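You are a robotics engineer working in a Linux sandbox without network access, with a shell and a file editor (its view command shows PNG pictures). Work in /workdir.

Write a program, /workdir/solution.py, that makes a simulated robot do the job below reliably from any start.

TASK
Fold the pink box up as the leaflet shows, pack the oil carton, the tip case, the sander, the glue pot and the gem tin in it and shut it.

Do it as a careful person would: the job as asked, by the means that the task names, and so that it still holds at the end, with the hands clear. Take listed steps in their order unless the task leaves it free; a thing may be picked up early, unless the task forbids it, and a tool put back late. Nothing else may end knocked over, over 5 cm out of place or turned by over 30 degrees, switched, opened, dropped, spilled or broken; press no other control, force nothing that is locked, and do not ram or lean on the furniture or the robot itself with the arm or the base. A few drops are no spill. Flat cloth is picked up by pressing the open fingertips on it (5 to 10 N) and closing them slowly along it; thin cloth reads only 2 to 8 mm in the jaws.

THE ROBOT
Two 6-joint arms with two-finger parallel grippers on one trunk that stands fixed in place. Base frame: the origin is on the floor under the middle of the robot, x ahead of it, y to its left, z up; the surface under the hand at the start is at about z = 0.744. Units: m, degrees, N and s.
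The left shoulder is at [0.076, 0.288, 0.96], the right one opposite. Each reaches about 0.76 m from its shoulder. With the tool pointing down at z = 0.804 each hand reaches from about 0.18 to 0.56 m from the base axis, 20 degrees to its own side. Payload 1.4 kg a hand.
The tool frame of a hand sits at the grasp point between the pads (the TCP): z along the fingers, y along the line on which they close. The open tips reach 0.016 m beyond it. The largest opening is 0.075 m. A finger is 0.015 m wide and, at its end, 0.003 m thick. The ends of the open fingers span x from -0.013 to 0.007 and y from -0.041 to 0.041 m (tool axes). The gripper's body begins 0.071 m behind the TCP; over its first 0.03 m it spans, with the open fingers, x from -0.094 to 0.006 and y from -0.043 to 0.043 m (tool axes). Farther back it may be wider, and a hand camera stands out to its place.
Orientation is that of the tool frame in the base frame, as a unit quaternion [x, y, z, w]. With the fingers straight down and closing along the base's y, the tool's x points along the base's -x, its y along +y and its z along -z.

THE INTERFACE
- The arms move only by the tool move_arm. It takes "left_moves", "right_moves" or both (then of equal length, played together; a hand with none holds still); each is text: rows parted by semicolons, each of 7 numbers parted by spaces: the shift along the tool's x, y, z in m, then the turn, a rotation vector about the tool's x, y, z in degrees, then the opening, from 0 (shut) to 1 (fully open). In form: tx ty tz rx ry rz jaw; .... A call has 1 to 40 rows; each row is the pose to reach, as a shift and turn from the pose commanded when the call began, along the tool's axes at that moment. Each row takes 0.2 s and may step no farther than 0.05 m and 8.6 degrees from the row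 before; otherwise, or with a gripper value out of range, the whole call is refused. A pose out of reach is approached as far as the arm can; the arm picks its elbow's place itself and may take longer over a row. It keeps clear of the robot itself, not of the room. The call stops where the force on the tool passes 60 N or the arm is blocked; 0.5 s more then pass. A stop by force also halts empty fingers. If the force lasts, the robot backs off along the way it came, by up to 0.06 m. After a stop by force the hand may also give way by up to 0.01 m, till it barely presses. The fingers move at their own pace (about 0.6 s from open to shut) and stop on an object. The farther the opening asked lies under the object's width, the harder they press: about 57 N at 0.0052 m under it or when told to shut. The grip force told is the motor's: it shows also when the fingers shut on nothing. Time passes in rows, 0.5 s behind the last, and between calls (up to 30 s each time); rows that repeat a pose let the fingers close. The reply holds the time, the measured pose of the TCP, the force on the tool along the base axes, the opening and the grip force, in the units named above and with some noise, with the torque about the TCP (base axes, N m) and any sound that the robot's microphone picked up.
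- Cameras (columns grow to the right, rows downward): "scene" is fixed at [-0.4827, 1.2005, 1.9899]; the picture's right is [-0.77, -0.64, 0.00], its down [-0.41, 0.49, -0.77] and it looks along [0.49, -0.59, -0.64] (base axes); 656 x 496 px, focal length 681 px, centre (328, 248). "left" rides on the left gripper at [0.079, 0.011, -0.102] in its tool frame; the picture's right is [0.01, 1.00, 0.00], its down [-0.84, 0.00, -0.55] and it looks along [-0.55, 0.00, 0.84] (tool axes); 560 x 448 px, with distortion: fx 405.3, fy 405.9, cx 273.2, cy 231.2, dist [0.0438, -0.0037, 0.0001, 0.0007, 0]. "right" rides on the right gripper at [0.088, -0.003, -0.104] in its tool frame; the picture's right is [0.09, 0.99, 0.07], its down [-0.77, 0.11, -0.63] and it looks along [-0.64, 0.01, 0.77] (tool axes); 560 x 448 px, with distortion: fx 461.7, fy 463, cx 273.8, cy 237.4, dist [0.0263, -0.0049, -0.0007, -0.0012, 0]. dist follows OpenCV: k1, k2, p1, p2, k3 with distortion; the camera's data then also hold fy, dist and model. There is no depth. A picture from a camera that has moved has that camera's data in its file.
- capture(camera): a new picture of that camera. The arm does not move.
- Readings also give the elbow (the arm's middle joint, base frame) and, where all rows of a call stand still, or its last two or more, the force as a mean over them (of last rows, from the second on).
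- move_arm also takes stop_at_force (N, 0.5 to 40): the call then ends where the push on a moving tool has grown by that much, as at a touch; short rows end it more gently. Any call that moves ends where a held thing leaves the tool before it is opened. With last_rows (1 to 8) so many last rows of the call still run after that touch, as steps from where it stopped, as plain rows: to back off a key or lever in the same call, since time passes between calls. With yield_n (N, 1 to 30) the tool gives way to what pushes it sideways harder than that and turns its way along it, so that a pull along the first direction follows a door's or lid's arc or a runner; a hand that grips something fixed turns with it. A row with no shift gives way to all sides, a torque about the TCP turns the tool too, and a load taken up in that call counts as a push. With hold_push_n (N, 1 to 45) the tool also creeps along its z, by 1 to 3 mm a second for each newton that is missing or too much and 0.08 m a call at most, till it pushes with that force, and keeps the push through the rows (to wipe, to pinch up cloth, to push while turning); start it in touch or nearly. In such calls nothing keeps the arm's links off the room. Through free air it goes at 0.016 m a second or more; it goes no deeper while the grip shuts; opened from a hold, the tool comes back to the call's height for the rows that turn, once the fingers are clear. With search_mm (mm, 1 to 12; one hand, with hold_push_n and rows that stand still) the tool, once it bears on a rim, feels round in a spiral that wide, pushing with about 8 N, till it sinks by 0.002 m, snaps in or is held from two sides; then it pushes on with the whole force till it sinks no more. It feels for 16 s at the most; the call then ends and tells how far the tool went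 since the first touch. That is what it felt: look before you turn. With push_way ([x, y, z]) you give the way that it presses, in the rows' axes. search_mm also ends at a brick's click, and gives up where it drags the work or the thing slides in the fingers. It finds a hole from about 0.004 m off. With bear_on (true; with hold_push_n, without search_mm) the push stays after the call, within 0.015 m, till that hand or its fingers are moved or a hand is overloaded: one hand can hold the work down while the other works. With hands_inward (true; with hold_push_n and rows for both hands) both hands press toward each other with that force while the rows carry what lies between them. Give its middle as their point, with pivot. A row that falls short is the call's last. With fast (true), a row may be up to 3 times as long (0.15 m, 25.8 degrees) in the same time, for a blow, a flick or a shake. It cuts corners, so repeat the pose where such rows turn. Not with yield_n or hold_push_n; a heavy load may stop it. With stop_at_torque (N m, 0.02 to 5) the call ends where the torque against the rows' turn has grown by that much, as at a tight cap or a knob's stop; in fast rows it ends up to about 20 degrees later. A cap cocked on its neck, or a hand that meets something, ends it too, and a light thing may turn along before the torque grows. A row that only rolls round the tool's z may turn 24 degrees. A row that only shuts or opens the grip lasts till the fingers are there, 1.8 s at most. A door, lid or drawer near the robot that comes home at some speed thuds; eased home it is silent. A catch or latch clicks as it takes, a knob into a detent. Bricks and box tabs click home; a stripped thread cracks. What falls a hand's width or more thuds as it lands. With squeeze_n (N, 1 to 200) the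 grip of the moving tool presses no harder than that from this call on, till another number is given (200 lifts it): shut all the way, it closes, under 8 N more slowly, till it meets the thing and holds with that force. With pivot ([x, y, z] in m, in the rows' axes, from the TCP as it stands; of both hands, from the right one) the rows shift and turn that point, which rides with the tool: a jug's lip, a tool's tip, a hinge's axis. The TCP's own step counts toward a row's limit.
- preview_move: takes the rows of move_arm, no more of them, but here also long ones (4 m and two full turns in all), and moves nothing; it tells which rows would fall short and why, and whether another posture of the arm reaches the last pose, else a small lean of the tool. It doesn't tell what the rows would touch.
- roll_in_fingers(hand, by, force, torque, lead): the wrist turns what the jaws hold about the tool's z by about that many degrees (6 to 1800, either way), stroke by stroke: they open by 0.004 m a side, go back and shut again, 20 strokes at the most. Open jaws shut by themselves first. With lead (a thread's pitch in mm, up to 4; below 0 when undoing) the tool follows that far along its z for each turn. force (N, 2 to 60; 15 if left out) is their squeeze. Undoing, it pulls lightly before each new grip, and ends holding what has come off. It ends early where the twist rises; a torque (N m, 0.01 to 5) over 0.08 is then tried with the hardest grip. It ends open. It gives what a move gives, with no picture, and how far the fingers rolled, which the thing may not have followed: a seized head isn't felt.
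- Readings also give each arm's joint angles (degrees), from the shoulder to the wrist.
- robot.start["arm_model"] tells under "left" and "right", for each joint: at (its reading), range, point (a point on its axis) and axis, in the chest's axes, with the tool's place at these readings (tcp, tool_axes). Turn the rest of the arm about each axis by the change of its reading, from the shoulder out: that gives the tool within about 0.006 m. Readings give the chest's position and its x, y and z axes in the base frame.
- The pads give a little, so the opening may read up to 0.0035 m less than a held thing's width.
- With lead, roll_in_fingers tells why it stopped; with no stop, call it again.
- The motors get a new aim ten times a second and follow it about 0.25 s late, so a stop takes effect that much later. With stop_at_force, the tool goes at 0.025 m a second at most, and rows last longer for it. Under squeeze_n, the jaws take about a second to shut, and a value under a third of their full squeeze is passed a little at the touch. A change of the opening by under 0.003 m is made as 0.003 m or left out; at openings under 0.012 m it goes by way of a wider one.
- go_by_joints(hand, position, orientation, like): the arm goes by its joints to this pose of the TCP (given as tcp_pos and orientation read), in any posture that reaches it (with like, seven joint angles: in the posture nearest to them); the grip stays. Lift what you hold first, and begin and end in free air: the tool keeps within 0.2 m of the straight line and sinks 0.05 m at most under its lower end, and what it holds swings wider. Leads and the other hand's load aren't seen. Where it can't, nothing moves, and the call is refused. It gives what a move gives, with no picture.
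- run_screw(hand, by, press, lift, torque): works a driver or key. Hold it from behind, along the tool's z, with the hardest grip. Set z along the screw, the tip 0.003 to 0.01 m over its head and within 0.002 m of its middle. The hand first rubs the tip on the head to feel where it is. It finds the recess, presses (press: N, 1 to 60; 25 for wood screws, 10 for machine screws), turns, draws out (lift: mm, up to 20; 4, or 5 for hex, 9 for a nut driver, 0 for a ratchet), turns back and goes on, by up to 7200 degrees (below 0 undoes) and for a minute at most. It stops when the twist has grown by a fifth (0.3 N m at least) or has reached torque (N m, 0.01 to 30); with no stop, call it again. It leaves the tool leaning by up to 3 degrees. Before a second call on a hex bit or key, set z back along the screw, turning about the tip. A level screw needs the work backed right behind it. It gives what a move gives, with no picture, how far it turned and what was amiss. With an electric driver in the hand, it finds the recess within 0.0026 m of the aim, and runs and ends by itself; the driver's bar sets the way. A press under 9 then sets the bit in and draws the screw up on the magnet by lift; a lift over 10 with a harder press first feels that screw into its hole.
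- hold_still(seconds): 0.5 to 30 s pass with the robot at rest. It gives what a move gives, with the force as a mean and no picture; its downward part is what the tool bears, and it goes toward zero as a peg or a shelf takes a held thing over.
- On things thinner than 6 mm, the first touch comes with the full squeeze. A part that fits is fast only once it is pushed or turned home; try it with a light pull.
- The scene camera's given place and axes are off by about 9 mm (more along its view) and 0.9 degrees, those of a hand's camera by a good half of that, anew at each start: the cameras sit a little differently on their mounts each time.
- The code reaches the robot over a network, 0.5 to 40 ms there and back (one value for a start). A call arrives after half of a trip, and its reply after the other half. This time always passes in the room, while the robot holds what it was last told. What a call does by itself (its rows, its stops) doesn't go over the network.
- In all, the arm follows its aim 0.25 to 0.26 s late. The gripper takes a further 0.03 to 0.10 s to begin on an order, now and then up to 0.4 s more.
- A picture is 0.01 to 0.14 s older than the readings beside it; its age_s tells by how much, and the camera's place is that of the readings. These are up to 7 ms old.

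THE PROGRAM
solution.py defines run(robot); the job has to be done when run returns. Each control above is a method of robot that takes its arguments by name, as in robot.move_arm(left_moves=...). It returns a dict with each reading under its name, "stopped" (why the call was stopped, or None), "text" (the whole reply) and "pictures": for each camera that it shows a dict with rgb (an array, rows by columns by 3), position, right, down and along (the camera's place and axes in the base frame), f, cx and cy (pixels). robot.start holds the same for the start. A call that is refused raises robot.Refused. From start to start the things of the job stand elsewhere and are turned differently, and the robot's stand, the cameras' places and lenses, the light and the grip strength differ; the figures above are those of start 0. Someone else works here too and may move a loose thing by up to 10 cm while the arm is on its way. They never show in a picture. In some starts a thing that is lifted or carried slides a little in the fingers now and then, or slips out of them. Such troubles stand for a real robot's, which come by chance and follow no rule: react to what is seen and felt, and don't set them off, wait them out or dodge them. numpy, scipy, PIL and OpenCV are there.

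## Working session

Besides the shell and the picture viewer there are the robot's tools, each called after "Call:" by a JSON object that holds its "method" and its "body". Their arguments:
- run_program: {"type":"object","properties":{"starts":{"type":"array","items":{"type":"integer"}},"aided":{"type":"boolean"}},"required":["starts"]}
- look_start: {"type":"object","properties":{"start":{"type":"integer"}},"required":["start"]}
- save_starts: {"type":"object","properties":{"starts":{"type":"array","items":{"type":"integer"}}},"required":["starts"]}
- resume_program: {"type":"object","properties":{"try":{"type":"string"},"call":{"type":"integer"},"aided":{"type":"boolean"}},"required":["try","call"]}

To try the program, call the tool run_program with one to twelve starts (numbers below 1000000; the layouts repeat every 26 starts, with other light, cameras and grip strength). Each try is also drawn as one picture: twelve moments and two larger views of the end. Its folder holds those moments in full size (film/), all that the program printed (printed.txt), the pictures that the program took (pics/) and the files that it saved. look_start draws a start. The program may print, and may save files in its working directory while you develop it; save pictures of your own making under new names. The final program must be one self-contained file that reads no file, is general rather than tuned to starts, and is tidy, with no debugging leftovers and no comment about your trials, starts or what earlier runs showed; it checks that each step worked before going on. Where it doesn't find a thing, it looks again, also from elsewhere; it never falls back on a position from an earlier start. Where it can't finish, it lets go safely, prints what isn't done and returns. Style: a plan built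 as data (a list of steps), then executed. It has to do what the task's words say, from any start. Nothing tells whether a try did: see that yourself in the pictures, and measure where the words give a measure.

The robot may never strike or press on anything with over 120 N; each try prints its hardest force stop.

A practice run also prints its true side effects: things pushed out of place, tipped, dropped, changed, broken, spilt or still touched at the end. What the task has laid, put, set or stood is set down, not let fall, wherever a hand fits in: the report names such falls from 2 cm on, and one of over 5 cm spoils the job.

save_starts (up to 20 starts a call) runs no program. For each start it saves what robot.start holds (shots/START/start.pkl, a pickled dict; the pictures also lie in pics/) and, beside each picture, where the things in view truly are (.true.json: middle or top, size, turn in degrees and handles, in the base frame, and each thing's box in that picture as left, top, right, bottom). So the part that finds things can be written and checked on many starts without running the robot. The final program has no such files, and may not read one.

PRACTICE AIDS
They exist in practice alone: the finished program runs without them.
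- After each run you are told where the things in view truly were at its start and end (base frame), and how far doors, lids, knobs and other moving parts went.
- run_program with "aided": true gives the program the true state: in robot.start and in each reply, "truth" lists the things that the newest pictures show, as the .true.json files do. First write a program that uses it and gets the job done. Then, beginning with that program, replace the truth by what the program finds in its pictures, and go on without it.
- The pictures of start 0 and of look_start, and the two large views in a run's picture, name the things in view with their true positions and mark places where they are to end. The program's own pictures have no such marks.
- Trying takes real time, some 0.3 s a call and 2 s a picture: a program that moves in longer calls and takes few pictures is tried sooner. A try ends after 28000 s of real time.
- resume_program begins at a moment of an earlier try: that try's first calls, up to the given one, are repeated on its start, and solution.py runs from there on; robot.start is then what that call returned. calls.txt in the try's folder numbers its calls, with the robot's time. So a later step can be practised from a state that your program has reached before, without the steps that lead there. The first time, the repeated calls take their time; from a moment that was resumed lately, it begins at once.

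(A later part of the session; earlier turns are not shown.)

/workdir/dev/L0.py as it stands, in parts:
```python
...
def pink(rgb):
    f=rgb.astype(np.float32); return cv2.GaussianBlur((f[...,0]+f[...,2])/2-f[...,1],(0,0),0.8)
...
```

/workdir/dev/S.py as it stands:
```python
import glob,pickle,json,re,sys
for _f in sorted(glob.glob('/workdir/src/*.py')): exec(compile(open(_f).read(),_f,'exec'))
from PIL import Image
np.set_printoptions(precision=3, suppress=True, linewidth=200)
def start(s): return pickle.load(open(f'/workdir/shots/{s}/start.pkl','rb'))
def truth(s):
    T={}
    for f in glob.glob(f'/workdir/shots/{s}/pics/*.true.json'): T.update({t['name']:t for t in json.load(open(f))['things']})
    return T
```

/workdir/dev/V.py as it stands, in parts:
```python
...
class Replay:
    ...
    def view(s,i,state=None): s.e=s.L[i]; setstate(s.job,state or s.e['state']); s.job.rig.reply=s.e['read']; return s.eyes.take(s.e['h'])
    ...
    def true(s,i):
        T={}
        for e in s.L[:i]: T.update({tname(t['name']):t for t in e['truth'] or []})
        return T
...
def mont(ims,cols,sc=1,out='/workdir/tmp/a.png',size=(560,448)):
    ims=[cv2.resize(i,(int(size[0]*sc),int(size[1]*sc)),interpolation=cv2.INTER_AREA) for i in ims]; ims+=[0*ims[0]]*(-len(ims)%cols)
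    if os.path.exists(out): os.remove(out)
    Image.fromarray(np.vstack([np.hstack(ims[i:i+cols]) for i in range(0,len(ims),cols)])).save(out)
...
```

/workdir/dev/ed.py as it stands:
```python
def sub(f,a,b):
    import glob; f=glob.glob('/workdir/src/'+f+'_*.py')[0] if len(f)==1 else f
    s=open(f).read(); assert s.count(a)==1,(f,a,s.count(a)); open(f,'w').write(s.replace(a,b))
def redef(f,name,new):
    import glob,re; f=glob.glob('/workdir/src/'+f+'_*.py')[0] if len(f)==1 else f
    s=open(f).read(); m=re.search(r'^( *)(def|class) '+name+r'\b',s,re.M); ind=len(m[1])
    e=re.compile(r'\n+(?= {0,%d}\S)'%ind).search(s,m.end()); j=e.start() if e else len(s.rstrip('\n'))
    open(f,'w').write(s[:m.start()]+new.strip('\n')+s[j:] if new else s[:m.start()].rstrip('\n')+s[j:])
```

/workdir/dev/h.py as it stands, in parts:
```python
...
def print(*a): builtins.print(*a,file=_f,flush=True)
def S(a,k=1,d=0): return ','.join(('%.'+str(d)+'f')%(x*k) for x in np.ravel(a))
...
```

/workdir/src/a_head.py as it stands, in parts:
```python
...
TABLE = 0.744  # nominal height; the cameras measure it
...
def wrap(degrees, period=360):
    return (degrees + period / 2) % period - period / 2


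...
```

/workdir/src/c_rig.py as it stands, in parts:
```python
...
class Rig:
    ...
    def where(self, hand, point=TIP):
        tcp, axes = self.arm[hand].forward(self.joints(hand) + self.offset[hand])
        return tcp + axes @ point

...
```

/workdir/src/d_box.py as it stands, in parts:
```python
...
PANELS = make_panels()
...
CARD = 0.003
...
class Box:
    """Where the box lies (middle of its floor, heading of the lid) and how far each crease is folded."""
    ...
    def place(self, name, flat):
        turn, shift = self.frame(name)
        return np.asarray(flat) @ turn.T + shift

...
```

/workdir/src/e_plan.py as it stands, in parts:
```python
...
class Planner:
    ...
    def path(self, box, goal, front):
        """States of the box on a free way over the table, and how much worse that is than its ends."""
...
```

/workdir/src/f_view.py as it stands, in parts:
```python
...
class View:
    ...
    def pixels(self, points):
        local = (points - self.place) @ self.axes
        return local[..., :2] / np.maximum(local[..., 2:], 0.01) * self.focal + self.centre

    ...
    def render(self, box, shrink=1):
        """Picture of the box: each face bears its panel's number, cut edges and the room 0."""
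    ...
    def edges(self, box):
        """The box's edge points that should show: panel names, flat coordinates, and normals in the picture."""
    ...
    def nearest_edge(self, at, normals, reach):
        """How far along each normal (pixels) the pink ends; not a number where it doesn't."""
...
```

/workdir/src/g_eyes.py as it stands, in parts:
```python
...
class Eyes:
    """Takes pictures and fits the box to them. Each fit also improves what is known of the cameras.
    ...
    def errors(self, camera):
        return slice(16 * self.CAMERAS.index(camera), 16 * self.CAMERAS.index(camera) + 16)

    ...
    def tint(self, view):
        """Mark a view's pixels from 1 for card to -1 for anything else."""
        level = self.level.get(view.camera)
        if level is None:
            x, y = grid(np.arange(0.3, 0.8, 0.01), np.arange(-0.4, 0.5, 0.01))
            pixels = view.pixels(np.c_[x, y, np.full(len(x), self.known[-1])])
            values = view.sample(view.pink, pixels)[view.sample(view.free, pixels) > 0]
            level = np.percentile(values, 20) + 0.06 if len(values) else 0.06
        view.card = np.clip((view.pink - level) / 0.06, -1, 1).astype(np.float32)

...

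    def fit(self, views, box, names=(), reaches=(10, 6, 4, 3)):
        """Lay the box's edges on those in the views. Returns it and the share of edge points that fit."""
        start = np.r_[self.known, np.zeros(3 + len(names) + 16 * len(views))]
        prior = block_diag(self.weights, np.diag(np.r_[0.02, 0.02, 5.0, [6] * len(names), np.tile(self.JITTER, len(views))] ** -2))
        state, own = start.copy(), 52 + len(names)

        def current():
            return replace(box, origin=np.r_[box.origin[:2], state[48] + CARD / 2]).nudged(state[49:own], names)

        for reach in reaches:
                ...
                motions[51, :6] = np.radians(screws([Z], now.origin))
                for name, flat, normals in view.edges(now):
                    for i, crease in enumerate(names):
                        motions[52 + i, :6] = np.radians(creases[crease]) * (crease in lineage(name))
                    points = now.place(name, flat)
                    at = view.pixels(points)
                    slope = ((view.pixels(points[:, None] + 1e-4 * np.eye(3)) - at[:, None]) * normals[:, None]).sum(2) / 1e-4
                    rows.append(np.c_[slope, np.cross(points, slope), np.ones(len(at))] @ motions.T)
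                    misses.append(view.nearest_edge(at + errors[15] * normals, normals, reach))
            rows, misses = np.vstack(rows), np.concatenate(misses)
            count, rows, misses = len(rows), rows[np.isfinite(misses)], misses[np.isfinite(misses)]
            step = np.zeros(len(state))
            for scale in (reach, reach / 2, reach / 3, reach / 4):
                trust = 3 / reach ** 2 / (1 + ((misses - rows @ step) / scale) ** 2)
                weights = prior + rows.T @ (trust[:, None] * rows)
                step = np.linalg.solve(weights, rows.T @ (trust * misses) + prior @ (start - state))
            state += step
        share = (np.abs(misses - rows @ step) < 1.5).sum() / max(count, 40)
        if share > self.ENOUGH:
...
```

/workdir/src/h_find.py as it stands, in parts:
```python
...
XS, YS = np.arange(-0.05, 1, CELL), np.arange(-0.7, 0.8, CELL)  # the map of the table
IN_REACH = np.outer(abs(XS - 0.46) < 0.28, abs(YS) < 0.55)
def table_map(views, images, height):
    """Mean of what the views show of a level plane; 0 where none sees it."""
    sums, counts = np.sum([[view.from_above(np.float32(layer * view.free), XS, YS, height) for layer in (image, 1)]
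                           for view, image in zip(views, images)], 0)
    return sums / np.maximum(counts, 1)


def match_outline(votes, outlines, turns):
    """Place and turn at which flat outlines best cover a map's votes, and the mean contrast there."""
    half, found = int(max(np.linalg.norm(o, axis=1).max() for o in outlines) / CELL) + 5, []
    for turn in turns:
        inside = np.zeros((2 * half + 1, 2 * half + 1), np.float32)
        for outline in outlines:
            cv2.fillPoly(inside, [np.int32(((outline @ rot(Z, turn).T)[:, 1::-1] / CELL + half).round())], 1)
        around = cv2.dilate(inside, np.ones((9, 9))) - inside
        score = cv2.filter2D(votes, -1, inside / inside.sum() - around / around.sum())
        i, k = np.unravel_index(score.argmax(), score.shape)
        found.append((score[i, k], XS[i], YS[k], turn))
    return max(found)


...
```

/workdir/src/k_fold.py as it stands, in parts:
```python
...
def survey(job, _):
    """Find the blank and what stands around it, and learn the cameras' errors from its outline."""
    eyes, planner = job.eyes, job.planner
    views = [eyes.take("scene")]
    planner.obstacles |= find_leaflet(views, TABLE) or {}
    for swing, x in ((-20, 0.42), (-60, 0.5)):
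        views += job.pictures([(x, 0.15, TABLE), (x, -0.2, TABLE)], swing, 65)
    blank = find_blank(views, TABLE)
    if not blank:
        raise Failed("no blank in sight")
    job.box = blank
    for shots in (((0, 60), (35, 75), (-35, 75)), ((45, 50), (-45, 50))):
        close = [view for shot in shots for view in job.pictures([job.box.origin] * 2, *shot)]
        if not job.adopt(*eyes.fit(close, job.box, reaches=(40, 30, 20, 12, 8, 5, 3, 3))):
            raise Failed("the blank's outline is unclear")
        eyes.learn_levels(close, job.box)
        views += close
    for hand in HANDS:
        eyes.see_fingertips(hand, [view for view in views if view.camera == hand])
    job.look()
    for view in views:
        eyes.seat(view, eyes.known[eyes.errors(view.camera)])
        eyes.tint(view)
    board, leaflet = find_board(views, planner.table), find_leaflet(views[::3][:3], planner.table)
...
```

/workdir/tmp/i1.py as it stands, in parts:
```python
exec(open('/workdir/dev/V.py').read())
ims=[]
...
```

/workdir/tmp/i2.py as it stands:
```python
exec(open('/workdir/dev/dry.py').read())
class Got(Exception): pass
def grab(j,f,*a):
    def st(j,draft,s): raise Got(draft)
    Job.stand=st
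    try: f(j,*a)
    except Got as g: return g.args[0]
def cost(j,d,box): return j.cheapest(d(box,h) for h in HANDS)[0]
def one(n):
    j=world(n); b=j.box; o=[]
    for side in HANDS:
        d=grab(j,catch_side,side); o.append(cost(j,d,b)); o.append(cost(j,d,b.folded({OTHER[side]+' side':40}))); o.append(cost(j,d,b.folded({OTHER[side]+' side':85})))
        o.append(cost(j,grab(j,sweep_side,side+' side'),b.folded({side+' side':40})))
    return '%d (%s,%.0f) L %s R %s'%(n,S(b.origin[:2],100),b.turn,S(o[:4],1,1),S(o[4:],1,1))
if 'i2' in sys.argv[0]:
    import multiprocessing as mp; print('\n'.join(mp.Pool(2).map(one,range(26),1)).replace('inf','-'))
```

```bash
cd /workdir && cat dev/h.py dev/V.py dev/ed.py
```

```text
# ---------------- dev harness ----------------
import builtins, pickle, time, base64, zlib, traceback
np.set_printoptions(precision=4, suppress=True, linewidth=200)
_f=open('log.txt','w')
def print(*a): builtins.print(*a,file=_f,flush=True)
def S(a,k=1,d=0): return ','.join(('%.'+str(d)+'f')%(x*k) for x in np.ravel(a))
SH={'left side':'LS','right side':'RS','left front ear':'LFE','right front ear':'RFE','left back ear':'LBE','right back ear':'RBE','front wall':'FW','wall top':'WT','inner wall':'IW','back wall':'BW','lid':'LID','left wing':'LW','right wing':'RW','flap':'FL'}
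def tname(n): return n.replace('pink box ','').replace('lid wing','wing').replace('lid flap','flap')
class D: patch=''; rej=0; previews=[]; brief=False; state=None; stop=None; verbose=(); snap=(); step=None; job=None; log=[]; states={}; then=None; tries=None
def plain(o):
    if type(o).__name__ in ('Box','Block','Aim','Good'): return ('@',type(o).__name__,{k:plain(getattr(o,k)) for k in o.__dataclass_fields__})
    if isinstance(o,dict): return {k:plain(v) for k,v in o.items()}
    return o.copy() if isinstance(o,(np.ndarray,set,list)) else o
def fancy(o):
    if isinstance(o,tuple) and len(o)==3 and isinstance(o[0],str) and o[0]=='@': return globals()[o[1]](**fancy(o[2]))
    if isinstance(o,dict): return {k:fancy(v) for k,v in o.items()}
    return o.copy() if isinstance(o,(np.ndarray,set,list)) else o
def getstate(j): return {n:{k:plain(v) for k,v in vars(o).items() if k not in ('rig','eyes','planner','robot','reply','arm','random')} for n,o in dict(j=j,rig=j.rig,eyes=j.eyes,planner=j.planner).items()}
def setstate(j,s):
    for n,o in dict(j=j,rig=j.rig,eyes=j.eyes,planner=j.planner).items(): vars(o).update(fancy(s[n]))
    for h in HANDS: j.rig.arm[h].shift=j.eyes.known[j.eyes.errors(h)][12:15]
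class Spy:
    keys=['t','chest position','chest axes']+[h+'_'+k for h in HANDS for k in 'tcp_pos,orientation,contact_force,ft_torque,gripper_width,grip_force,joint angles,elbow'.split(',')]
    def __init__(s,robot): s.r=robot; s.start=dict(robot.start); s.Refused=robot.Refused; s.last=robot.start; s.T={}; s.n=0; s.when={}; s.moved=0; s.see(robot.start)
    def see(s,r):
        for t in r.get('truth',[]): s.T[tname(t['name'])]=t; s.when[tname(t['name'])]=s.n
    def fresh(s,k): return s.when.get(k,-1)>=s.moved
    def __getattr__(s,n):
        def f(**kw):
            s.n+=1; r=getattr(s.r,n)(**kw)
            if n in ('move_arm','hold_still','go_by_joints'): s.moved=s.n
            s.see(r)
            if n=='capture': D.log.append(dict(n=s.n,h=kw['camera'],pic={k:v for k,v in r['pictures'][kw['camera']].items() if k!='rgb'},truth=r.get('truth'),read={k:v for k,v in s.last.items() if k not in('pictures','truth')},state=getstate(D.job),step=D.step))
            elif n!='preview_move':
                s.last=r
                ex=[l for l in r['text'].split('\n') if l.split(':')[0] not in s.keys and 'joints allow' not in l and 'stops so far' not in l and 'mean force' not in l]
                if ex: print('  !!',s.n,*[e[:110] for e in ex])
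            else: D.rej+='fall short' in r['text']; D.previews.append((dict(D.job.rig.sent),kw,r['text']))
            return r
        return f
def wrapm(cls,name):
    def deco(g):
        f=getattr(cls,name); setattr(cls,name,lambda *a,**k: g(f,*a,**k)); return g
    return deco
SEEN={}
def tangles(sp,est=None):
    out=[]
    for k,a in SH.items():
        t=sp.T[k]['now'] if sp.fresh(k) else None; e=est[k] if est else None
        old=SEEN.get((k,est is None),(0,0))
        if (t is not None and abs(t-old[0])>2.5) or (est and abs(e-old[1])>2.5):
            SEEN[k,est is None]=(old[0] if t is None else t,e); out.append(a+'='+('%.0f/'%e if est else '')+('?' if t is None else '%.0f'%t))
    return ' '.join(out)
@wrapm(Job,'adopt')
def _(f,j,box,share):
    sp=j.rig.robot; t=sp.T.get('pink box'); d=''
    if t and sp.fresh('pink box'): d='d %s,%.1f'%(S(box.origin-t['centre'],1000),wrap(box.turn-t['yaw']-90))+(' tilt%d'%t['tilt'] if t['tilt']>1 else '')
    print('  %s v%d %.2f (%s,%.0f)'%(traceback.extract_stack()[-3].name,len(D.log),share,S(box.origin[:2],1000),box.turn),d,tangles(sp,box.angles)); return f(j,box,share)
@wrapm(Job,'choose')
def _(f,p,boxes,strokes):
    r=f(p,boxes,strokes); D.costs.append(r[0]); return r
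D.costs=[]
@wrapm(Job,'stand')
def _(f,j,draft,*a):
    D.costs=[]; D.rej=0; t=time.process_time(); D.move=getattr(draft,'__qualname__','front').split('.')[0]; print(' >',D.move,'#%d'%j.rig.robot.n); r=f(j,draft,*a); print('  .stand',list(r[2] or '-')[0],S(D.costs[:24],1,1).replace('inf','-'),'rej%d'%D.rej,'%.0fs'%(time.process_time()-t)); return r
D.move=None
@wrapm(Job,'shift')
def _(f,j,goal): print('  shift to',S(goal.origin[:2],1000),'%.0f'%goal.turn); m=D.move; D.move='shift'; f(j,goal); D.move=m
@wrapm(Rig,'move')
def _(f,rig,aims,*a,**k):
    if D.move not in D.verbose: return f(rig,aims,*a,**k)
    W={h:w if isinstance(w,list) else [w] for h,w in aims.items()}; box=D.job.box; B=rot(Z,box.turn); sp=rig.robot
    for i in range(max(map(len,W.values()))):
        f(rig,{h:w[min(i,len(w)-1)] for h,w in W.items()},*a,**k)
        for c in D.snap: sp.capture(camera=list(W)[0] if c=='hand' else c)
        if D.brief: print('    ',S((rig.where(list(W)[0])-rig.aim[list(W)[0]].about(TIP).at)@B,1000),tangles(sp),'\\'); continue
        print('    %d'%sp.n,*['%s %s e%s g%.1f'%(h[0],S((rig.aim[h].about(TIP).at-box.origin)@B,1000),S((rig.where(h,rig.aim[h].point)-rig.aim[h].at)@B,1000),rig.gap(h)*1000) for h in W],tangles(sp))
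@wrapm(Rig,'travel')
def _(f,rig,route,aims):
    f(rig,route,aims)
    for h in aims:
        e=rig.where(h)-rig.aim[h].about(TIP).at
        if np.linalg.norm(e)>0.012: print('  off',h,S(e,1000))
_sight=sight
def sight(j,views):
    seen=_sight(j,views); sp=j.rig.robot; o=[]
    for k,g in seen.items():
        t=sp.T.get(k); b=sp.T.get('pink box')
        o.append(k[:3]+(' %s,%.0f'%(S((g.origin-t['centre'])[:2],1000),0 if g.round else wrap(g.turn-t['yaw'],180)) if t and sp.fresh(k) else ' ('+S(g.origin[:2],1000)+')'))
        if floor_at(j,g.origin)==j.planner.table+CARD: o.append('IN '+S(((g.origin-j.box.origin)@rot(Z,j.box.turn))[:2],1000))
    print('  sight v%d'%len(D.log),*o); return seen
@wrapm(Job,'expect')
def _(f,j,hand,*a):
    if not .0018<j.rig.gap(hand)<.0025: print('    gap %.1f'%(j.rig.gap(hand)*1000),'\\')
    f(j,hand,*a)
@wrapm(Rig,'gap')
def _(f,rig,hand):
    if traceback.extract_stack(limit=3)[0].name=='crimp_tab': print('    gap %.1f'%(f(rig,hand)*1000))
    return f(rig,hand)
@wrapm(Rig,'settle')
def _(f,rig,hand,aims,*a):
    r=f(rig,hand,aims,*a); print('    settle',S(rig.aim[hand].at-aims[-1].at,1000),'e',S(-r,1000),'\\'); return r
def mark(j): D.states[j.rig.robot.n]=getstate(j)
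@wrapm(Job,'look')
def _(f,j,*a,**k): f(j,*a,**k); mark(j)
def run(robot):
    sp=Spy(robot)
    if D.state:
        n,st,start=pickle.loads(zlib.decompress(base64.b85decode(D.state))); sp.n=n; now=sp.start; sp.start=start
    j=D.job=Job(sp)
    if D.state: j.rig.reply=now; setstate(j,st); exec(D.patch)
    try:
        for step in PLAN:
            if step.subject==D.stop: break
            if step.subject in j.achieved: continue
            D.step=step.subject; mark(j); print('==',step.subject,'#%d t%.0f cpu%.0f'%(sp.n,sp.last['t'],time.process_time()))
            if not carry_out(j,replace(step,tries=D.tries or step.tries)): print('GAVE UP',step.subject); j.let_go(); D.then=None; break
        mark(j); print('== end #%d t%.0f cpu%.0f'%(sp.n,sp.last['t'],time.process_time()))
        if D.then: D.then(j); mark(j); print('== then #%d'%sp.n)
    except Exception: print(traceback.format_exc()[-700:])
    start={k:({c:{a:b for a,b in p.items() if a!='rgb'} for c,p in v.items()} if k=='pictures' else v) for k,v in sp.start.items() if k!='truth'}
    pickle.dump(dict(previews=D.previews,log=D.log,states=D.states,start=start),open('log.pkl','wb'))
exec(open('/workdir/dev/S.py').read()); import time,os
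_h=open('/workdir/dev/h.py').read(); exec(_h[_h.index('def S('):_h.index('class Spy')])
class Replay:
    def __init__(s,run):
        run=glob.glob('/workdir/runs/'+run)[0]; P=pickle.load(open(run+'/log.pkl','rb')); s.L,s.start,s.states=P['log'],P['start'],P['states']; s.job=Job(s); s.eyes=s.job.eyes
        s.files={c:sorted((f for f in glob.glob(run+'/pics/*_%s.png'%c) if '/000_' not in f),key=lambda f:int(os.path.basename(f).split('_')[0])) for c in Eyes.CAMERAS}
        for c in Eyes.CAMERAS:
            E=[e for e in s.L if e['h']==c]
            for e,f in zip(E[::-1],s.files[c][::-1]) if len(s.files[c])>=len(E) else zip(E,s.files[c]): e['file']=f
    def capture(s,camera): return {'pictures':{camera:{**s.e['pic'],'rgb':np.array(Image.open(s.e['file']).convert('RGB'))}}}
    def view(s,i,state=None): s.e=s.L[i]; setstate(s.job,state or s.e['state']); s.job.rig.reply=s.e['read']; return s.eyes.take(s.e['h'])
    def after(s,i): return s.states.get(s.L[i-1]['n']) or (s.L[i]['state'] if i<len(s.L) else s.states[max(s.states)])
    def true(s,i):
        T={}
        for e in s.L[:i]: T.update({tname(t['name']):t for t in e['truth'] or []})
        return T
def overlay(v,box):
    im=v.rgb.copy(); im[v.free==0]=im[v.free==0]//2+np.array([0,40,0],np.uint8)
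    for n,flat,nr in v.edges(box):
        at=v.pixels(box.place(n,flat)); m=v.nearest_edge(at,nr,3)
        for a,e in zip(at,m): cv2.circle(im,tuple(np.round(a).astype(int)),1,(0,0,255) if abs(e)<1.6 else (255,255,0),-1)
    return im
def mont(ims,cols,sc=1,out='/workdir/tmp/a.png',size=(560,448)):
    ims=[cv2.resize(i,(int(size[0]*sc),int(size[1]*sc)),interpolation=cv2.INTER_AREA) for i in ims]; ims+=[0*ims[0]]*(-len(ims)%cols)
    if os.path.exists(out): os.remove(out)
    Image.fromarray(np.vstack([np.hstack(ims[i:i+cols]) for i in range(0,len(ims),cols)])).save(out)
if sys.argv[0].endswith('V.py'):   # V.py RUN cols scale idx... (raw pictures; 'oN' = overlay of the three views before N)
    R=Replay(sys.argv[1]); ims=[]
    for a in sys.argv[4:]:
        if a[0]=='o':
            n=int(a[1:]); V=[R.view(i,R.after(n)) for i in range(n-3,n)]; ims+=[overlay(v,R.job.box) for v in V[:2]]
        else:
            for i in eval('range(%s)'%a.replace(':',',')) if ':' in a else [int(a)]:
                v=R.view(i); im=v.rgb.copy()
                if v.camera=='scene': x,y=v.pixels(R.job.box.origin+0.05*Z).astype(int); im=cv2.resize(im[y-80:y+80,x-100:x+100],(560,448),interpolation=cv2.INTER_CUBIC)
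                cv2.putText(im,'%d #%d'%(i,R.L[i]['n']),(5,25),0,.8,(255,0,0),2); ims.append(im)
    mont(ims,int(sys.argv[2]),float(sys.argv[3]))
def sub(f,a,b):
    import glob; f=glob.glob('/workdir/src/'+f+'_*.py')[0] if len(f)==1 else f
    s=open(f).read(); assert s.count(a)==1,(f,a,s.count(a)); open(f,'w').write(s.replace(a,b))
def redef(f,name,new):
    import glob,re; f=glob.glob('/workdir/src/'+f+'_*.py')[0] if len(f)==1 else f
    s=open(f).read(); m=re.search(r'^( *)(def|class) '+name+r'\b',s,re.M); ind=len(m[1])
    e=re.compile(r'\n+(?= {0,%d}\S)'%ind).search(s,m.end()); j=e.start() if e else len(s.rstrip('\n'))
    open(f,'w').write(s[:m.start()]+new.strip('\n')+s[j:] if new else s[:m.start()].rstrip('\n')+s[j:])
```

```bash
cd /workdir && cat src/c_rig* && sed -n 60,140p src/d_box.py && cat dev/sum.sh && cat tmp/i3.py && ls runs | tail -15
```

```text
@dataclass
class Aim:
    """Where a point of the tool is to be, and the force with which it is to push there.

    While a move is being chosen, places and axes are stacks: one entry for each candidate."""

    at: np.ndarray
    axes: np.ndarray
    jaw: float = 0.0
    force: np.ndarray = field(default_factory=lambda: np.zeros(3))
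    point: np.ndarray = field(default_factory=TIP.copy)

    def about(self, point):
        return replace(self, at=self.at + self.axes @ (point - self.point), point=point)

    def shifted(self, by):
        return replace(self, at=self.at + by, force=np.zeros(3))

    def carried(self, old, new):
        """The same aim at a box that has since been moved."""
        turn = rot(Z, new.turn - old.turn)
        return replace(self, at=new.origin + (self.at - old.origin) @ turn.T, axes=turn @ self.axes)

    def pick(self, index):
        return replace(self, at=self.at[index] if self.at.ndim > 1 else self.at, axes=self.axes[index])

    @property
    def pose(self):
        return self.at - self.axes @ self.point, self.axes


class Rig:
    """Both arms, commanded by aims in the base frame."""

    FRICTION = np.array([0.1, 0.5, 0.25, 0.3, 0.2, 0.3])  # degrees by which a joint trails

    def __init__(self, robot):
        self.robot, self.reply = robot, robot.start
        self.arm = {h: Arm(robot.start, h) for h in HANDS}
        self.offset = {h: np.zeros(6) for h in HANDS}  # true joint angles less their readings
        self.sent = {h: self.reading(h) for h in HANDS}
        self.lead = {h: np.zeros(6) for h in HANDS}
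        self.aim = {h: Aim(self.where(h), self.axes(h), 1.0) for h in HANDS}
        self.squeeze, self.clicks = 200, 0
        self.adrift = False  # after a stop, the poses that the robot counts from are known only roughly

    def reading(self, hand):
        return (np.array(self.reply[hand + "_tcp_pos"]),
                Rotation.from_quat(self.reply[hand + "_orientation"]).as_matrix())

    def joints(self, hand):
        arm, (tcp, axes) = self.arm[hand], self.reading(hand)
        q = arm.inverse(tcp + arm.shift, axes)[0]
        return q + arm.sag(q)

    def axes(self, hand):
        return self.arm[hand].forward(self.joints(hand) + self.offset[hand])[1]

    def where(self, hand, point=TIP):
        tcp, axes = self.arm[hand].forward(self.joints(hand) + self.offset[hand])
        return tcp + axes @ point

    def gap(self, hand):
        return self.reply[hand + "_gripper_width"]

    def course(self, hand, first, last, rows):
        """Poses to command on the straight way between two aims."""
        arm, first = self.arm[hand], first.about(last.point)
        s = np.linspace(0, 1, rows + 1)[:, None]
        at = first.at + s * (last.at - first.at)
        axes = first.axes @ unrotvec(s * rotvec(first.axes.T @ last.axes))
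        q = arm.inverse(at - axes @ last.point, axes)[0]
        return self.command(hand, q, arm.strain(q, at, first.force + s * (last.force - first.force)),
                            first.jaw + s[:, 0] * (last.jaw - first.jaw))

    def command(self, hand, q, strain, jaws):
        """Poses to command so that the joints, soft and with friction, pass through these angles."""
        steps, q = np.diff(q, axis=0), (q + strain)[1:]
        for k, step in enumerate(steps):
            self.lead[hand] = np.clip(self.lead[hand] + 2 * step, -self.FRICTION, self.FRICTION)
            q[k] += self.lead[hand]
        return list(zip(*self.commanded(hand, q), jaws[1:]))

    def commanded(self, hand, q):
        """The pose to ask for, so that the joints' aims are truly these angles."""
        arm = self.arm[hand]
        q = q - arm.sag(q) - self.offset[hand]
        tcp, axes = arm.forward(np.clip(q, arm.limits[:, 0] + 0.5, arm.limits[:, 1] - 0.5))
        return tcp - arm.shift, axes

    def travel(self, route, aims):
        """Take the arms through rows of joint angles (left, then right) to these aims."""
        if self.adrift:
            self.anchor()
        poses = {h: self.command(h, route[:, HANDS.index(h)], 0, [a.jaw] * len(route)) for h, a in aims.items()}
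        self.aim.update(aims)
        self.send(poses)

    def move(self, aims, speed=0.08, rows=1):
        """Take each hand through its aim or list of aims, in at least so many rows for each."""
        ways = {h: a if isinstance(a, list) else [a] for h, a in aims.items()}
        poses = {h: [] for h in ways}
        for k in range(max(map(len, ways.values()))):
            ends = {h: way[min(k, len(way) - 1)] for h, way in ways.items()}
            need = [rows]
            for h, end in ends.items():
                now = self.aim[h].about(end.point)
                need += [np.linalg.norm(end.at - now.at) / (0.2 * speed),
                         np.degrees(np.linalg.norm(rotvec(now.axes.T @ end.axes))) / 7.5,
                         np.linalg.norm(end.force - now.force) / 5]
            for h, end in ends.items():
                poses[h] += self.course(h, self.aim[h], end, int(np.ceil(max(need))))
                self.aim[h] = end
        self.send(poses)

    def settle(self, hand, aims):
        """Go through these aims, making up in free air for what the joints' friction leaves. Returns the last miss."""
        offset = np.zeros(3)
        for aim in aims:
            offset[2] = 0
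            for _ in range(4):
                self.move({hand: replace(aim, at=aim.at + offset)}, 0.04, 3)
                miss = aim.at - self.where(hand, aim.point)
                if aim.force.any() or abs(miss).max() < 0.0025:
                    break
                offset = np.clip(offset + 0.7 * miss, -0.008, 0.008)
        return miss

    def insist(self, hand, aims):
        """Go through these aims, pushing harder or softer till the hand truly gets to each."""
        extra, most = np.zeros(3), np.array([5, 5, 18])
        for aim in aims:
            for _ in range(9):
                self.move({hand: replace(aim, force=aim.force + extra)}, 0.06, 3)
                miss = aim.at - self.where(hand, aim.point)
                extra = np.clip(extra + miss * [150, 150, 300 if miss[2] < 0 else 150], -most, most)
                if abs(miss).max() < 0.004:
                    break

    def spell(self, hand, poses):
        """Rows of text for poses; the rotation vectors run on smoothly beyond half a turn."""
        (origin, axes), last, rows = self.sent[hand], np.zeros(3), []
        for place, turned, jaw in poses:
            turn = np.degrees(rotvec(axes.T @ turned))
            last = min(turn, turn - 360 * turn / max(np.linalg.norm(turn), 1e-9), key=lambda t: np.linalg.norm(t - last))
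            rows.append(" ".join(f"{v:.5f}" for v in (*(place - origin) @ axes, *last, jaw)))
        return "; ".join(rows)

    def allows(self, route, ways):
        """Whether the robot's own check lets the arms take this route and then these ways."""
        moves = {}
        for h, way in ways.items():
            q = [*route[np.linspace(1, len(route) - 1, 14).astype(int), HANDS.index(h)], *map(self.arm[h].led, way)]
            moves[h + "_moves"] = self.spell(h, [(*self.commanded(h, row), way[0].jaw) for row in q])
        try:
            return "fall short" not in self.robot.preview_move(**moves)["text"]
        except self.robot.Refused:
            return False

    def send(self, poses):
        """Play commanded poses, split so that no row and no call is too long."""
        count = max(map(len, poses.values()))
        rows, before = [], dict(self.sent)
        for row in zip(*(poses.get(h, [(*self.sent[h], self.aim[h].jaw)] * count) for h in HANDS)):
            row = dict(zip(HANDS, row))
            steps = {h: (p - before[h][0], rotvec(before[h][1].T @ r)) for h, (p, r, _) in row.items()}
            parts = 1 + int(max(max(np.linalg.norm(d) / 0.049, np.degrees(np.linalg.norm(t)) / 8.4)
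                                for d, t in steps.values()))
            for s in np.arange(1, parts + 1) / parts:
                rows.append({h: (before[h][0] + s * d, before[h][1] @ unrotvec(s * t), row[h][2])
                             for h, (d, t) in steps.items()})
            before = row
        for k in range(0, len(rows), 40):
            moves = {h + "_moves": self.spell(h, [row[h] for row in rows[k:k + 40]]) for h in HANDS}
            self.reply = self.robot.move_arm(**moves, squeeze_n=self.squeeze)
            self.sent = {h: pose[:2] for h, pose in rows[k:k + 40][-1].items()}
            self.clicks += self.reply["text"].count("click")
            if self.reply["stopped"] or "out of reach" in self.reply["text"]:
                return self.carry_on(rows[k:])

    def carry_on(self, rows):
        """After a call that ended early: go on if only the card has left the fingers."""
        why = self.reply["stopped"] or "a pose was out of reach"
        harmless = re.search(r"row (\d+).*left the tool", why)
        self.sent, self.adrift = {h: self.reading(h) for h in HANDS}, True
        if not harmless:
            self.relax()
            raise Failed(why)
        self.send({h: [row[h] for row in rows[int(harmless[1]) - 1:]] for h in HANDS})

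    def anchor(self):
        """Command the last poses outright."""
        with suppress(self.robot.Refused):
            for h, (place, axes) in self.sent.items():
                self.reply = self.robot.go_by_joints(hand=h, position=place.tolist(), like=self.reply[h + "_joint angles"],
                                                     orientation=Rotation.from_matrix(axes).as_quat().tolist())
            self.adrift = False

    def relax(self):
        """Command both hands to where they are."""
        self.sent = {h: self.reading(h) for h in HANDS}
        self.aim = {h: Aim(self.where(h), self.axes(h), min(self.gap(h) / OPENING, 1)) for h in HANDS}
        self.anchor()

    def wait(self, seconds):
        self.reply = self.robot.hold_still(seconds=seconds)
def cut_edges(name):
    """Both ends of each of a panel's edges that is no crease, and the way out of the panel there."""
    ends = np.stack([PANELS[name].outline, np.roll(PANELS[name].outline, -1, 0)], 1)
    for other, panel in PANELS.items():
        if name in (other, panel.parent):
            ends = ends[np.abs((ends - panel.crease) @ panel.way).max(1) > 0.001]
    return ends, np.cross(ends[:, 1] - ends[:, 0], Z)


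PANELS = make_panels()
CUTS = {name: cut_edges(name) for name in PANELS}
CARD = 0.003


@dataclass
class Block:
    """A cuboid, given by a frame and two opposite corners in it."""

    turn: np.ndarray
    shift: np.ndarray
    low: np.ndarray
    high: np.ndarray

    def distance(self, points):
        local = self.turn.T @ points.reshape(-1, 3).T - (self.shift @ self.turn + (self.low + self.high) / 2)[:, None]
        beyond = np.maximum(np.abs(local) - (self.high - self.low)[:, None] / 2, 0)
        return np.sqrt((beyond * beyond).sum(0)).reshape(points.shape[:-1])


@dataclass
class Box:
    """Where the box lies (middle of its floor, heading of the lid) and how far each crease is folded."""

    origin: np.ndarray
    turn: float
    angles: dict = field(default_factory=lambda: dict.fromkeys(PANELS, 0.0))

    def folded(self, angles):
        return replace(self, angles={**self.angles, **angles})

    @cached_property
    def frames(self):
        """Turn and shift that take each panel's flat coordinates to the base frame."""
        frames = {"floor": (rot(Z, self.turn), self.origin)}
        for name, panel in list(PANELS.items())[1:]:
            turn, shift = frames[panel.parent]
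            after = turn @ cv2.Rodrigues(panel.hinge * np.radians(self.angles[name]))[0]
            frames[name] = after, shift + (turn - after) @ panel.crease
        return frames

    def frame(self, name):
        return self.frames[name]

    def nudged(self, by, names):
        """The box shifted along x and y, turned, and folded further at the named creases."""
        return Box(self.origin + [by[0], by[1], 0], self.turn + by[2],
                   {**self.angles, **{name: self.angles[name] + more for name, more in zip(names, by[3:])}})

    def possible(self, names):
        return all((-45 if "ear" in name else -8) < self.angles[name] < (93 if name in ("front wall", *BACK) else 110)
                   for name in names)

    @property
    def standing(self):
        return [side for side in HANDS if self.angles[side + " side"] > 60]

    def moved(self, x, y, turn):
        return replace(self, origin=np.array([x, y, self.origin[2]]), turn=turn)

    @cached_property
    def rim(self):
        """Points along all its edges."""
        return np.vstack([self.place(name, panel.border[0][::3]) for name, panel in PANELS.items()])

    def place(self, name, flat):
        turn, shift = self.frame(name)
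        return np.asarray(flat) @ turn.T + shift

    def slab(self, name):
        outline = PANELS[name].outline
        return Block(*self.frame(name), outline.min(0) - CARD / 2 * Z, outline.max(0) + CARD / 2 * Z)
cd /workdir; date; for R in runs/$1*; do echo "## $R"; grep -E '^==|^[a-zA-Z]|!!' $R/log.txt | sed -E 's/^== ([a-z ]+) #([0-9]+) t([0-9]+).*/\1#\2/' | sed -E 's/left /L/; s/right /R/; s/front /F/; s/back /B/' | cut -c1-75 | uniq -c | sed -E 's/^ +1 //; s/^ +//' | tr '\n' ';' | cut -c1-${2:-1100}; echo; done
exec(open('/workdir/tmp/i2.py').read())
def one(n):
    j=world(n); side='right' if n in (17,19) else 'left'; o=[]
    Box.standing=property(lambda s:[side])
    for ang in (25,40,55,85):
        b=j.box=world(n).box.folded({side+' side':ang}); d=grab(j,catch_side,OTHER[side]); best=(9,None)
        for k,g in enumerate(j.planner.stations(b,(.37,.07,0),j.front)):
            c=cost(j,d,g)
            if c<best[0]: best=(c,g)
            if best[0]<.6+.1*k: break
        c,g=best
        if not g: o.append('%d: none'%ang); continue
        path=j.planner.path(b,g,j.front)[0]; boxes=[path[0]]*2+path+[path[-1]]*2
        m=j.cheapest((boxes,[gripping(h,boxes,side_grip(side),[.45]*2+[0]*9+[.45]*2),j.viewer(OTHER[h],b.origin,13)]) for h in HANDS)[0]
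        o.append('%d: (%s,%.0f) c%.1f m%.1f'%(ang,S(g.origin[:2],100),g.turn,c,m))
    return '%d '%n+' | '.join(o)
import multiprocessing as mp; print('\n'.join(mp.Pool(2).map(one,(4,7,8,9,11,13,17,19,20,22,24),1)).replace('inf','-'))
113_start30
114_start30
115_start30
116_start27
116_start34
116_start35
116_start36
116_start38
116_start39
116_start40
116_start42
116_start44
116_start47
116_start49
116_start51
```

```bash
cd /workdir && cat dev/S.py | head -20; cat > tmp/j1.py <<'E'
exec(open('/workdir/dev/V.py').read())
ims=[]
for r in ('116_start36','116_start39','116_start35'):
    R=Replay(r); V=[R.view(i) for i in range(7)]
    m=table_map(V,[v.card for v in V],TABLE)
    ims+=[np.uint8(np.repeat((m[::-1,::-1,None]+1)*127,3,2))]+[V[i].rgb for i in (0,1,2)]
mont(ims,4,.6)
E
python3 tmp/j1.py; for d in runs/*; do if [ -f $d/log.txt ] && grep -q '^== blank' $d/log.txt && [ -f $d/log.pkl ]; then echo -n "$(basename $d) "; fi; done
```

```text
import glob,pickle,json,re,sys
for _f in sorted(glob.glob('/workdir/src/*.py')): exec(compile(open(_f).read(),_f,'exec'))
from PIL import Image
np.set_printoptions(precision=3, suppress=True, linewidth=200)
def start(s): return pickle.load(open(f'/workdir/shots/{s}/start.pkl','rb'))
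def truth(s):
    T={}
    for f in glob.glob(f'/workdir/shots/{s}/pics/*.true.json'): T.update({t['name']:t for t in json.load(open(f))['things']})
    return T
071_start15 074_start0 074_start13 074_start15 084_start0 084_start13 084_start17 084_start22 084_start3 091_start0 091_start11 091_start17 091_start20 091_start22 091_start24 091_start3 091_start5 097_start27 097_start28 097_start30 097_start32 097_start33 097_start43 097_start44 097_start45 097_start46 097_start50 116_start27 116_start34 116_start35 116_start36 116_start38 116_start39 116_start40 116_start42 116_start44 116_start47 116_start49 116_start51 
```

View /workdir/tmp/a.png

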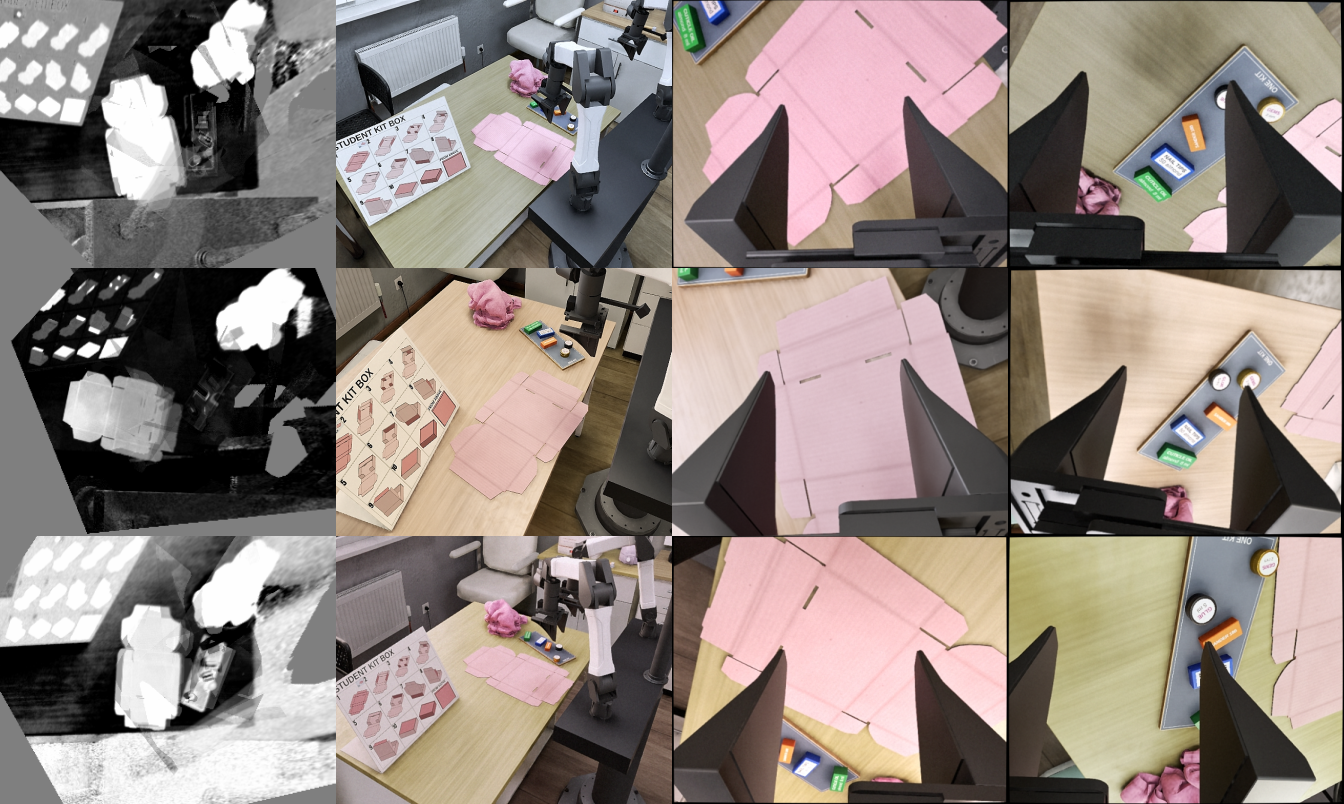

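```bash
cd /workdir && cp -r src tmp/src_116 && python3 - <<'E'
exec(open('dev/ed.py').read())
sub('h','def match_outline(votes, outlines, turns):\n    """Place and turn at which flat outlines best cover a map\'s votes, and the mean contrast there."""',
 'def match_outline(votes, outlines, turns, allowed=IN_REACH):\n    """The allowed place and turn at which flat outlines best cover a map\'s votes, and the mean contrast there."""')
sub('h','inside / inside.sum() - around / around.sum())\n','inside / inside.sum() - around / around.sum()) * allowed\n')
redef('h','find_blank','''
def find_blank(views, near=None):
    """How well the views show the flat blank, anywhere or near a guess, and where."""
    turns, allowed = range(-180, 180, 4), IN_REACH
    if near:
        turns, allowed = near.turn + np.arange(-10, 11, 2), np.hypot(XS[:, None] - near.origin[0], YS - near.origin[1]) < 0.08
    votes = table_map(views, [view.card for view in views], TABLE)
    score, x, y, turn = match_outline(votes, [panel.outline for panel in PANELS.values()], turns, allowed)
    return score, Box(np.array([x, y, TABLE + CARD / 2]), turn)


def face_blank(views, blank):
    """The blank's two ends look alike. Returns it the right way round, and as each view shows it."""
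    ends = np.vstack([panel.outline for panel in PANELS.values()])[:, 0]
    turned = Box(blank.place("floor", (ends.min() + ends.max()) * X), wrap(blank.turn + 180))
    _, shown, blank = max(((*zip(*(find_blank([view], guess) for view in views)), guess) for guess in (blank, turned)),
                          key=lambda entry: sum(entry[0]))
    return blank, shown
''')
sub('g','''    def fit(self, views, box, names=(), reaches=(10, 6, 4, 3)):
        """Lay the box's edges on those in the views. Returns it and the share of edge points that fit."""''',
'''    def fit(self, views, box, names=(), reaches=(10, 6, 4, 3), shown=()):
        """Lay the box's edges on those in the views. Returns it and the share of edge points that fit.

        If it is roughly known where each view shows the box, the first round goes by that."""''')
sub('g','''                    misses.append(view.nearest_edge(at + errors[15] * normals, normals, reach))
            rows, misses = np.vstack(rows), np.concatenate(misses)
''','''                    misses.append(((view.pixels(shown[k].place(name, flat)) - at) * normals).sum(1) if shown
                                  else view.nearest_edge(at + errors[15] * normals, normals, reach))
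            rows, misses, shown = np.vstack(rows), np.concatenate(misses), ()
''')
redef('g','learn_levels','''
    def learn_levels(self, views, box, ranks=(25, 70)):
        """Part card from table halfway between these percentiles of the pinkness on the box and around it."""
        for camera in {view.camera for view in views}:
            inside, outside = [], []
            for view in (view for view in views if view.camera == camera):
                near = cv2.blur((view.render(box) > 0).astype(np.float32), (9, 9))
                around = cv2.dilate(near, np.ones((25, 25))) > 0.01
                inside += list(view.pink[(near > 0.99) & (view.free > 0)][::7])
                outside += list(view.pink[around & (near < 0.01) & (view.free > 0)][::3])
            if min(len(inside), len(outside)) > 200:
                self.level[camera] = 0.55 * np.percentile(inside, ranks[0]) + 0.45 * np.percentile(outside, ranks[1])
        for view in views:
            self.tint(view)
''')
sub('g','level = np.percentile(values, 20) + 0.06 if len(values) else 0.06','level = np.percentile(values, 20) + 0.05 if len(values) else 0.06')
E
cat > tmp/j2.py <<'E'
exec(open('/workdir/dev/V.py').read())
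runs=[os.path.basename(d) for d in sorted(glob.glob('/workdir/runs/*')) if os.path.exists(d+'/log.pkl') and os.path.exists(d+'/log.txt') and '== blank' in open(d+'/log.txt').read() and d.split('/')[-1][:3] in sys.argv[1].split(',')]
def share(V,box):
    o=[]
    for c in Eyes.CAMERAS:
        m=np.concatenate([v.nearest_edge(v.pixels(box.place(n,f)),nr,6) for v in V if v.camera==c for n,f,nr in v.edges(box)] or [[9]]); o.append((abs(m)<3).mean())
    return o
def one(r):
    R=Replay(r); out=r+':'; rng=np.random.default_rng(hash(r)%1000)
    t=R.true(7)['pink box']
    for trial in range(int(sys.argv[2])):
        st=copy(R.L[0]['state']); st['eyes']=dict(st['eyes'])
        if trial:
            if len(R.L)<30 or r in('116_start35','116_start36','116_start39'): break
            K=R.L[-1]['state']['eyes']['known']; st['eyes']['known']=K+1.2*rng.normal(size=49)*np.r_[Eyes.HAND_ERRORS,Eyes.HAND_ERRORS,Eyes.SCENE_ERRORS,0]
        V=[R.view(i,st) for i in range(min(16,len(R.L)))]; e=R.eyes; t0=time.process_time()
        s,b=find_blank(V[:7]); out+='\n   %.2f d %s,%.0f'%(s,S((b.origin-t['centre'])[:2],1000),wrap(b.turn-t['yaw']-90))
        if r=='116_start39': break
        C=V[7:]; e.learn_levels(C,b,(50,25)); b,shown=face_blank(C,b)
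        b,sh=e.fit(C,b,(),(30,30,20,12,8,5,3,3),shown)
        out+=' -> %.2f d %s,%.1f cams %s %.0fs'%(sh,S((b.origin-t['centre']),1000),wrap(b.turn-t['yaw']-90),S(share(C,b),1,2),time.process_time()-t0)
    return out.replace(':\n',':')
import multiprocessing as mp; cv2.setNumThreads(1)
for o in mp.Pool(2).imap(one,runs): print(o,flush=True)
E
OMP_NUM_THREADS=1 OPENBLAS_NUM_THREADS=1 python3 tmp/j2.py 116,097 2
```

```text
097_start27:   0.86 d 13,-4,-3 -> 0.66 d -2,-1,4,-0.2 cams 0.75,0.60,0.67 2s
   0.83 d 341,-464,-55 -> 0.44 d 474,-629,1,120.1 cams 0.35,0.00,0.52 2s
097_start28:   1.39 d -1,0,0 -> 0.74 d -1,-4,-4,-0.2 cams 0.67,0.66,0.86 2s
   1.32 d -5,24,-4 -> 0.71 d -11,4,-0,-0.6 cams 0.66,0.59,0.86 2s
097_start30:   1.13 d -5,2,-1 -> 0.79 d -8,-2,-2,-0.0 cams 0.76,0.73,0.86 2s
   0.99 d -9,-10,-1 -> 0.76 d -8,-6,8,0.5 cams 0.74,0.72,0.87 2s
097_start32:   1.31 d 0,6,-1 -> 0.81 d 7,-1,-3,-0.4 cams 0.75,0.73,0.97 2s
   1.09 d 16,-6,-1 -> 0.83 d 6,3,-0,-1.0 cams 0.80,0.74,0.97 2s
097_start33:   1.22 d 1,22,0 -> 0.80 d 8,3,-3,-0.9 cams 0.81,0.70,0.88 2s
   1.20 d -3,-10,0 -> 0.78 d 4,-2,-1,-0.7 cams 0.77,0.72,0.87 2s
097_start43:   1.36 d 0,3,2 -> 0.78 d -7,1,-1,0.5 cams 0.71,0.72,0.90 2s
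   1.07 d 28,-33,-2 -> 0.70 d -9,-2,-8,-0.3 cams 0.58,0.66,0.88 2s
097_start44:   1.13 d -6,30,2 -> 0.82 d -8,5,-1,0.2 cams 0.83,0.63,0.94 2s
   1.06 d -14,6,-2 -> 0.80 d -9,1,4,-0.2 cams 0.73,0.63,0.95 2s
097_start45:   1.30 d -3,-1,-1 -> 0.84 d -9,-2,-6,-1.0 cams 0.79,0.72,0.93 2s
   1.43 d -27,-1,-1 -> 0.77 d -17,-3,-3,-0.4 cams 0.71,0.62,0.92 2s
097_start46:   1.23 d -21,50,1 -> 0.84 d -2,2,0,0.5 cams 0.81,0.83,0.88 2s
   1.13 d -53,26,1 -> 0.83 d -8,-2,-5,0.7 cams 0.86,0.84,0.84 2s
097_start50:   1.50 d -10,-6,-2 -> 0.85 d -6,-0,0,-1.0 cams 0.79,0.73,0.96 2s
   1.41 d -14,2,-2 -> 0.83 d -8,0,0,-1.0 cams 0.87,0.68,0.94 2s
116_start27:   0.86 d 13,-4,-3 -> 0.66 d -2,-0,3,-0.3 cams 0.75,0.61,0.67 2s
   0.77 d -3,-4,-3 -> 0.67 d -2,-7,3,-0.7 cams 0.82,0.59,0.68 2s
116_start34:   1.46 d 7,-21,1 -> 0.83 d 9,-2,-3,-0.5 cams 0.80,0.78,0.99 2s
   1.33 d -1,23,1 -> 0.80 d 2,4,-6,0.2 cams 0.82,0.72,0.93 2s
116_start35:   1.30 d -9,25,-1 -> 0.89 d 4,1,0,0.1 cams 0.82,0.86,0.98 2s
116_start36:   1.01 d 134,35,177 -> 0.77 d 1,6,3,0.8 cams 0.88,0.83,0.66 2s
116_start38:   1.25 d -8,-15,1 -> 0.85 d -9,-6,-0,-0.1 cams 0.77,0.80,0.97 2s
   1.26 d -28,-15,1 -> 0.86 d -19,-9,-2,-0.8 cams 0.79,0.73,0.97 2s
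116_start39:   1.07 d -25,-30,-2
116_start40:   1.16 d 6,-11,0 -> 0.79 d -4,-2,-0,0.3 cams 0.63,0.77,0.95 2s
   1.17 d -14,13,0 -> 0.80 d -16,-6,-1,0.0 cams 0.64,0.75,0.95 2s
116_start42:   1.31 d -21,20,-2 -> 0.83 d -6,3,-2,0.3 cams 0.73,0.70,0.98 2s
   1.23 d 11,8,-2 -> 0.83 d -3,7,7,0.4 cams 0.76,0.66,0.99 2s
116_start44:   1.13 d -6,30,2 -> 0.83 d -8,5,-0,0.2 cams 0.85,0.65,0.94 2s
   0.98 d -2,-14,-2 -> 0.78 d -9,-0,-3,0.4 cams 0.79,0.64,0.94 2s
116_start47:   1.09 d 32,-18,0 -> 0.83 d 6,-0,0,0.5 cams 0.83,0.76,0.89 2s
   1.07 d 24,-18,0 -> 0.81 d 2,6,5,1.0 cams 0.81,0.67,0.89 2s
116_start49:   1.32 d 8,5,0 -> 0.82 d 1,6,3,0.9 cams 0.78,0.67,0.94 2s
   1.35 d -12,41,0 -> 0.77 d -5,13,2,1.0 cams 0.77,0.50,0.95 2s
116_start51:   1.09 d -26,-15,0 -> 0.82 d -8,0,1,0.2 cams 0.76,0.73,0.98 2s
   1.12 d -14,-31,0 -> 0.77 d -3,2,3,0.2 cams 0.71,0.63,0.98 2s
```

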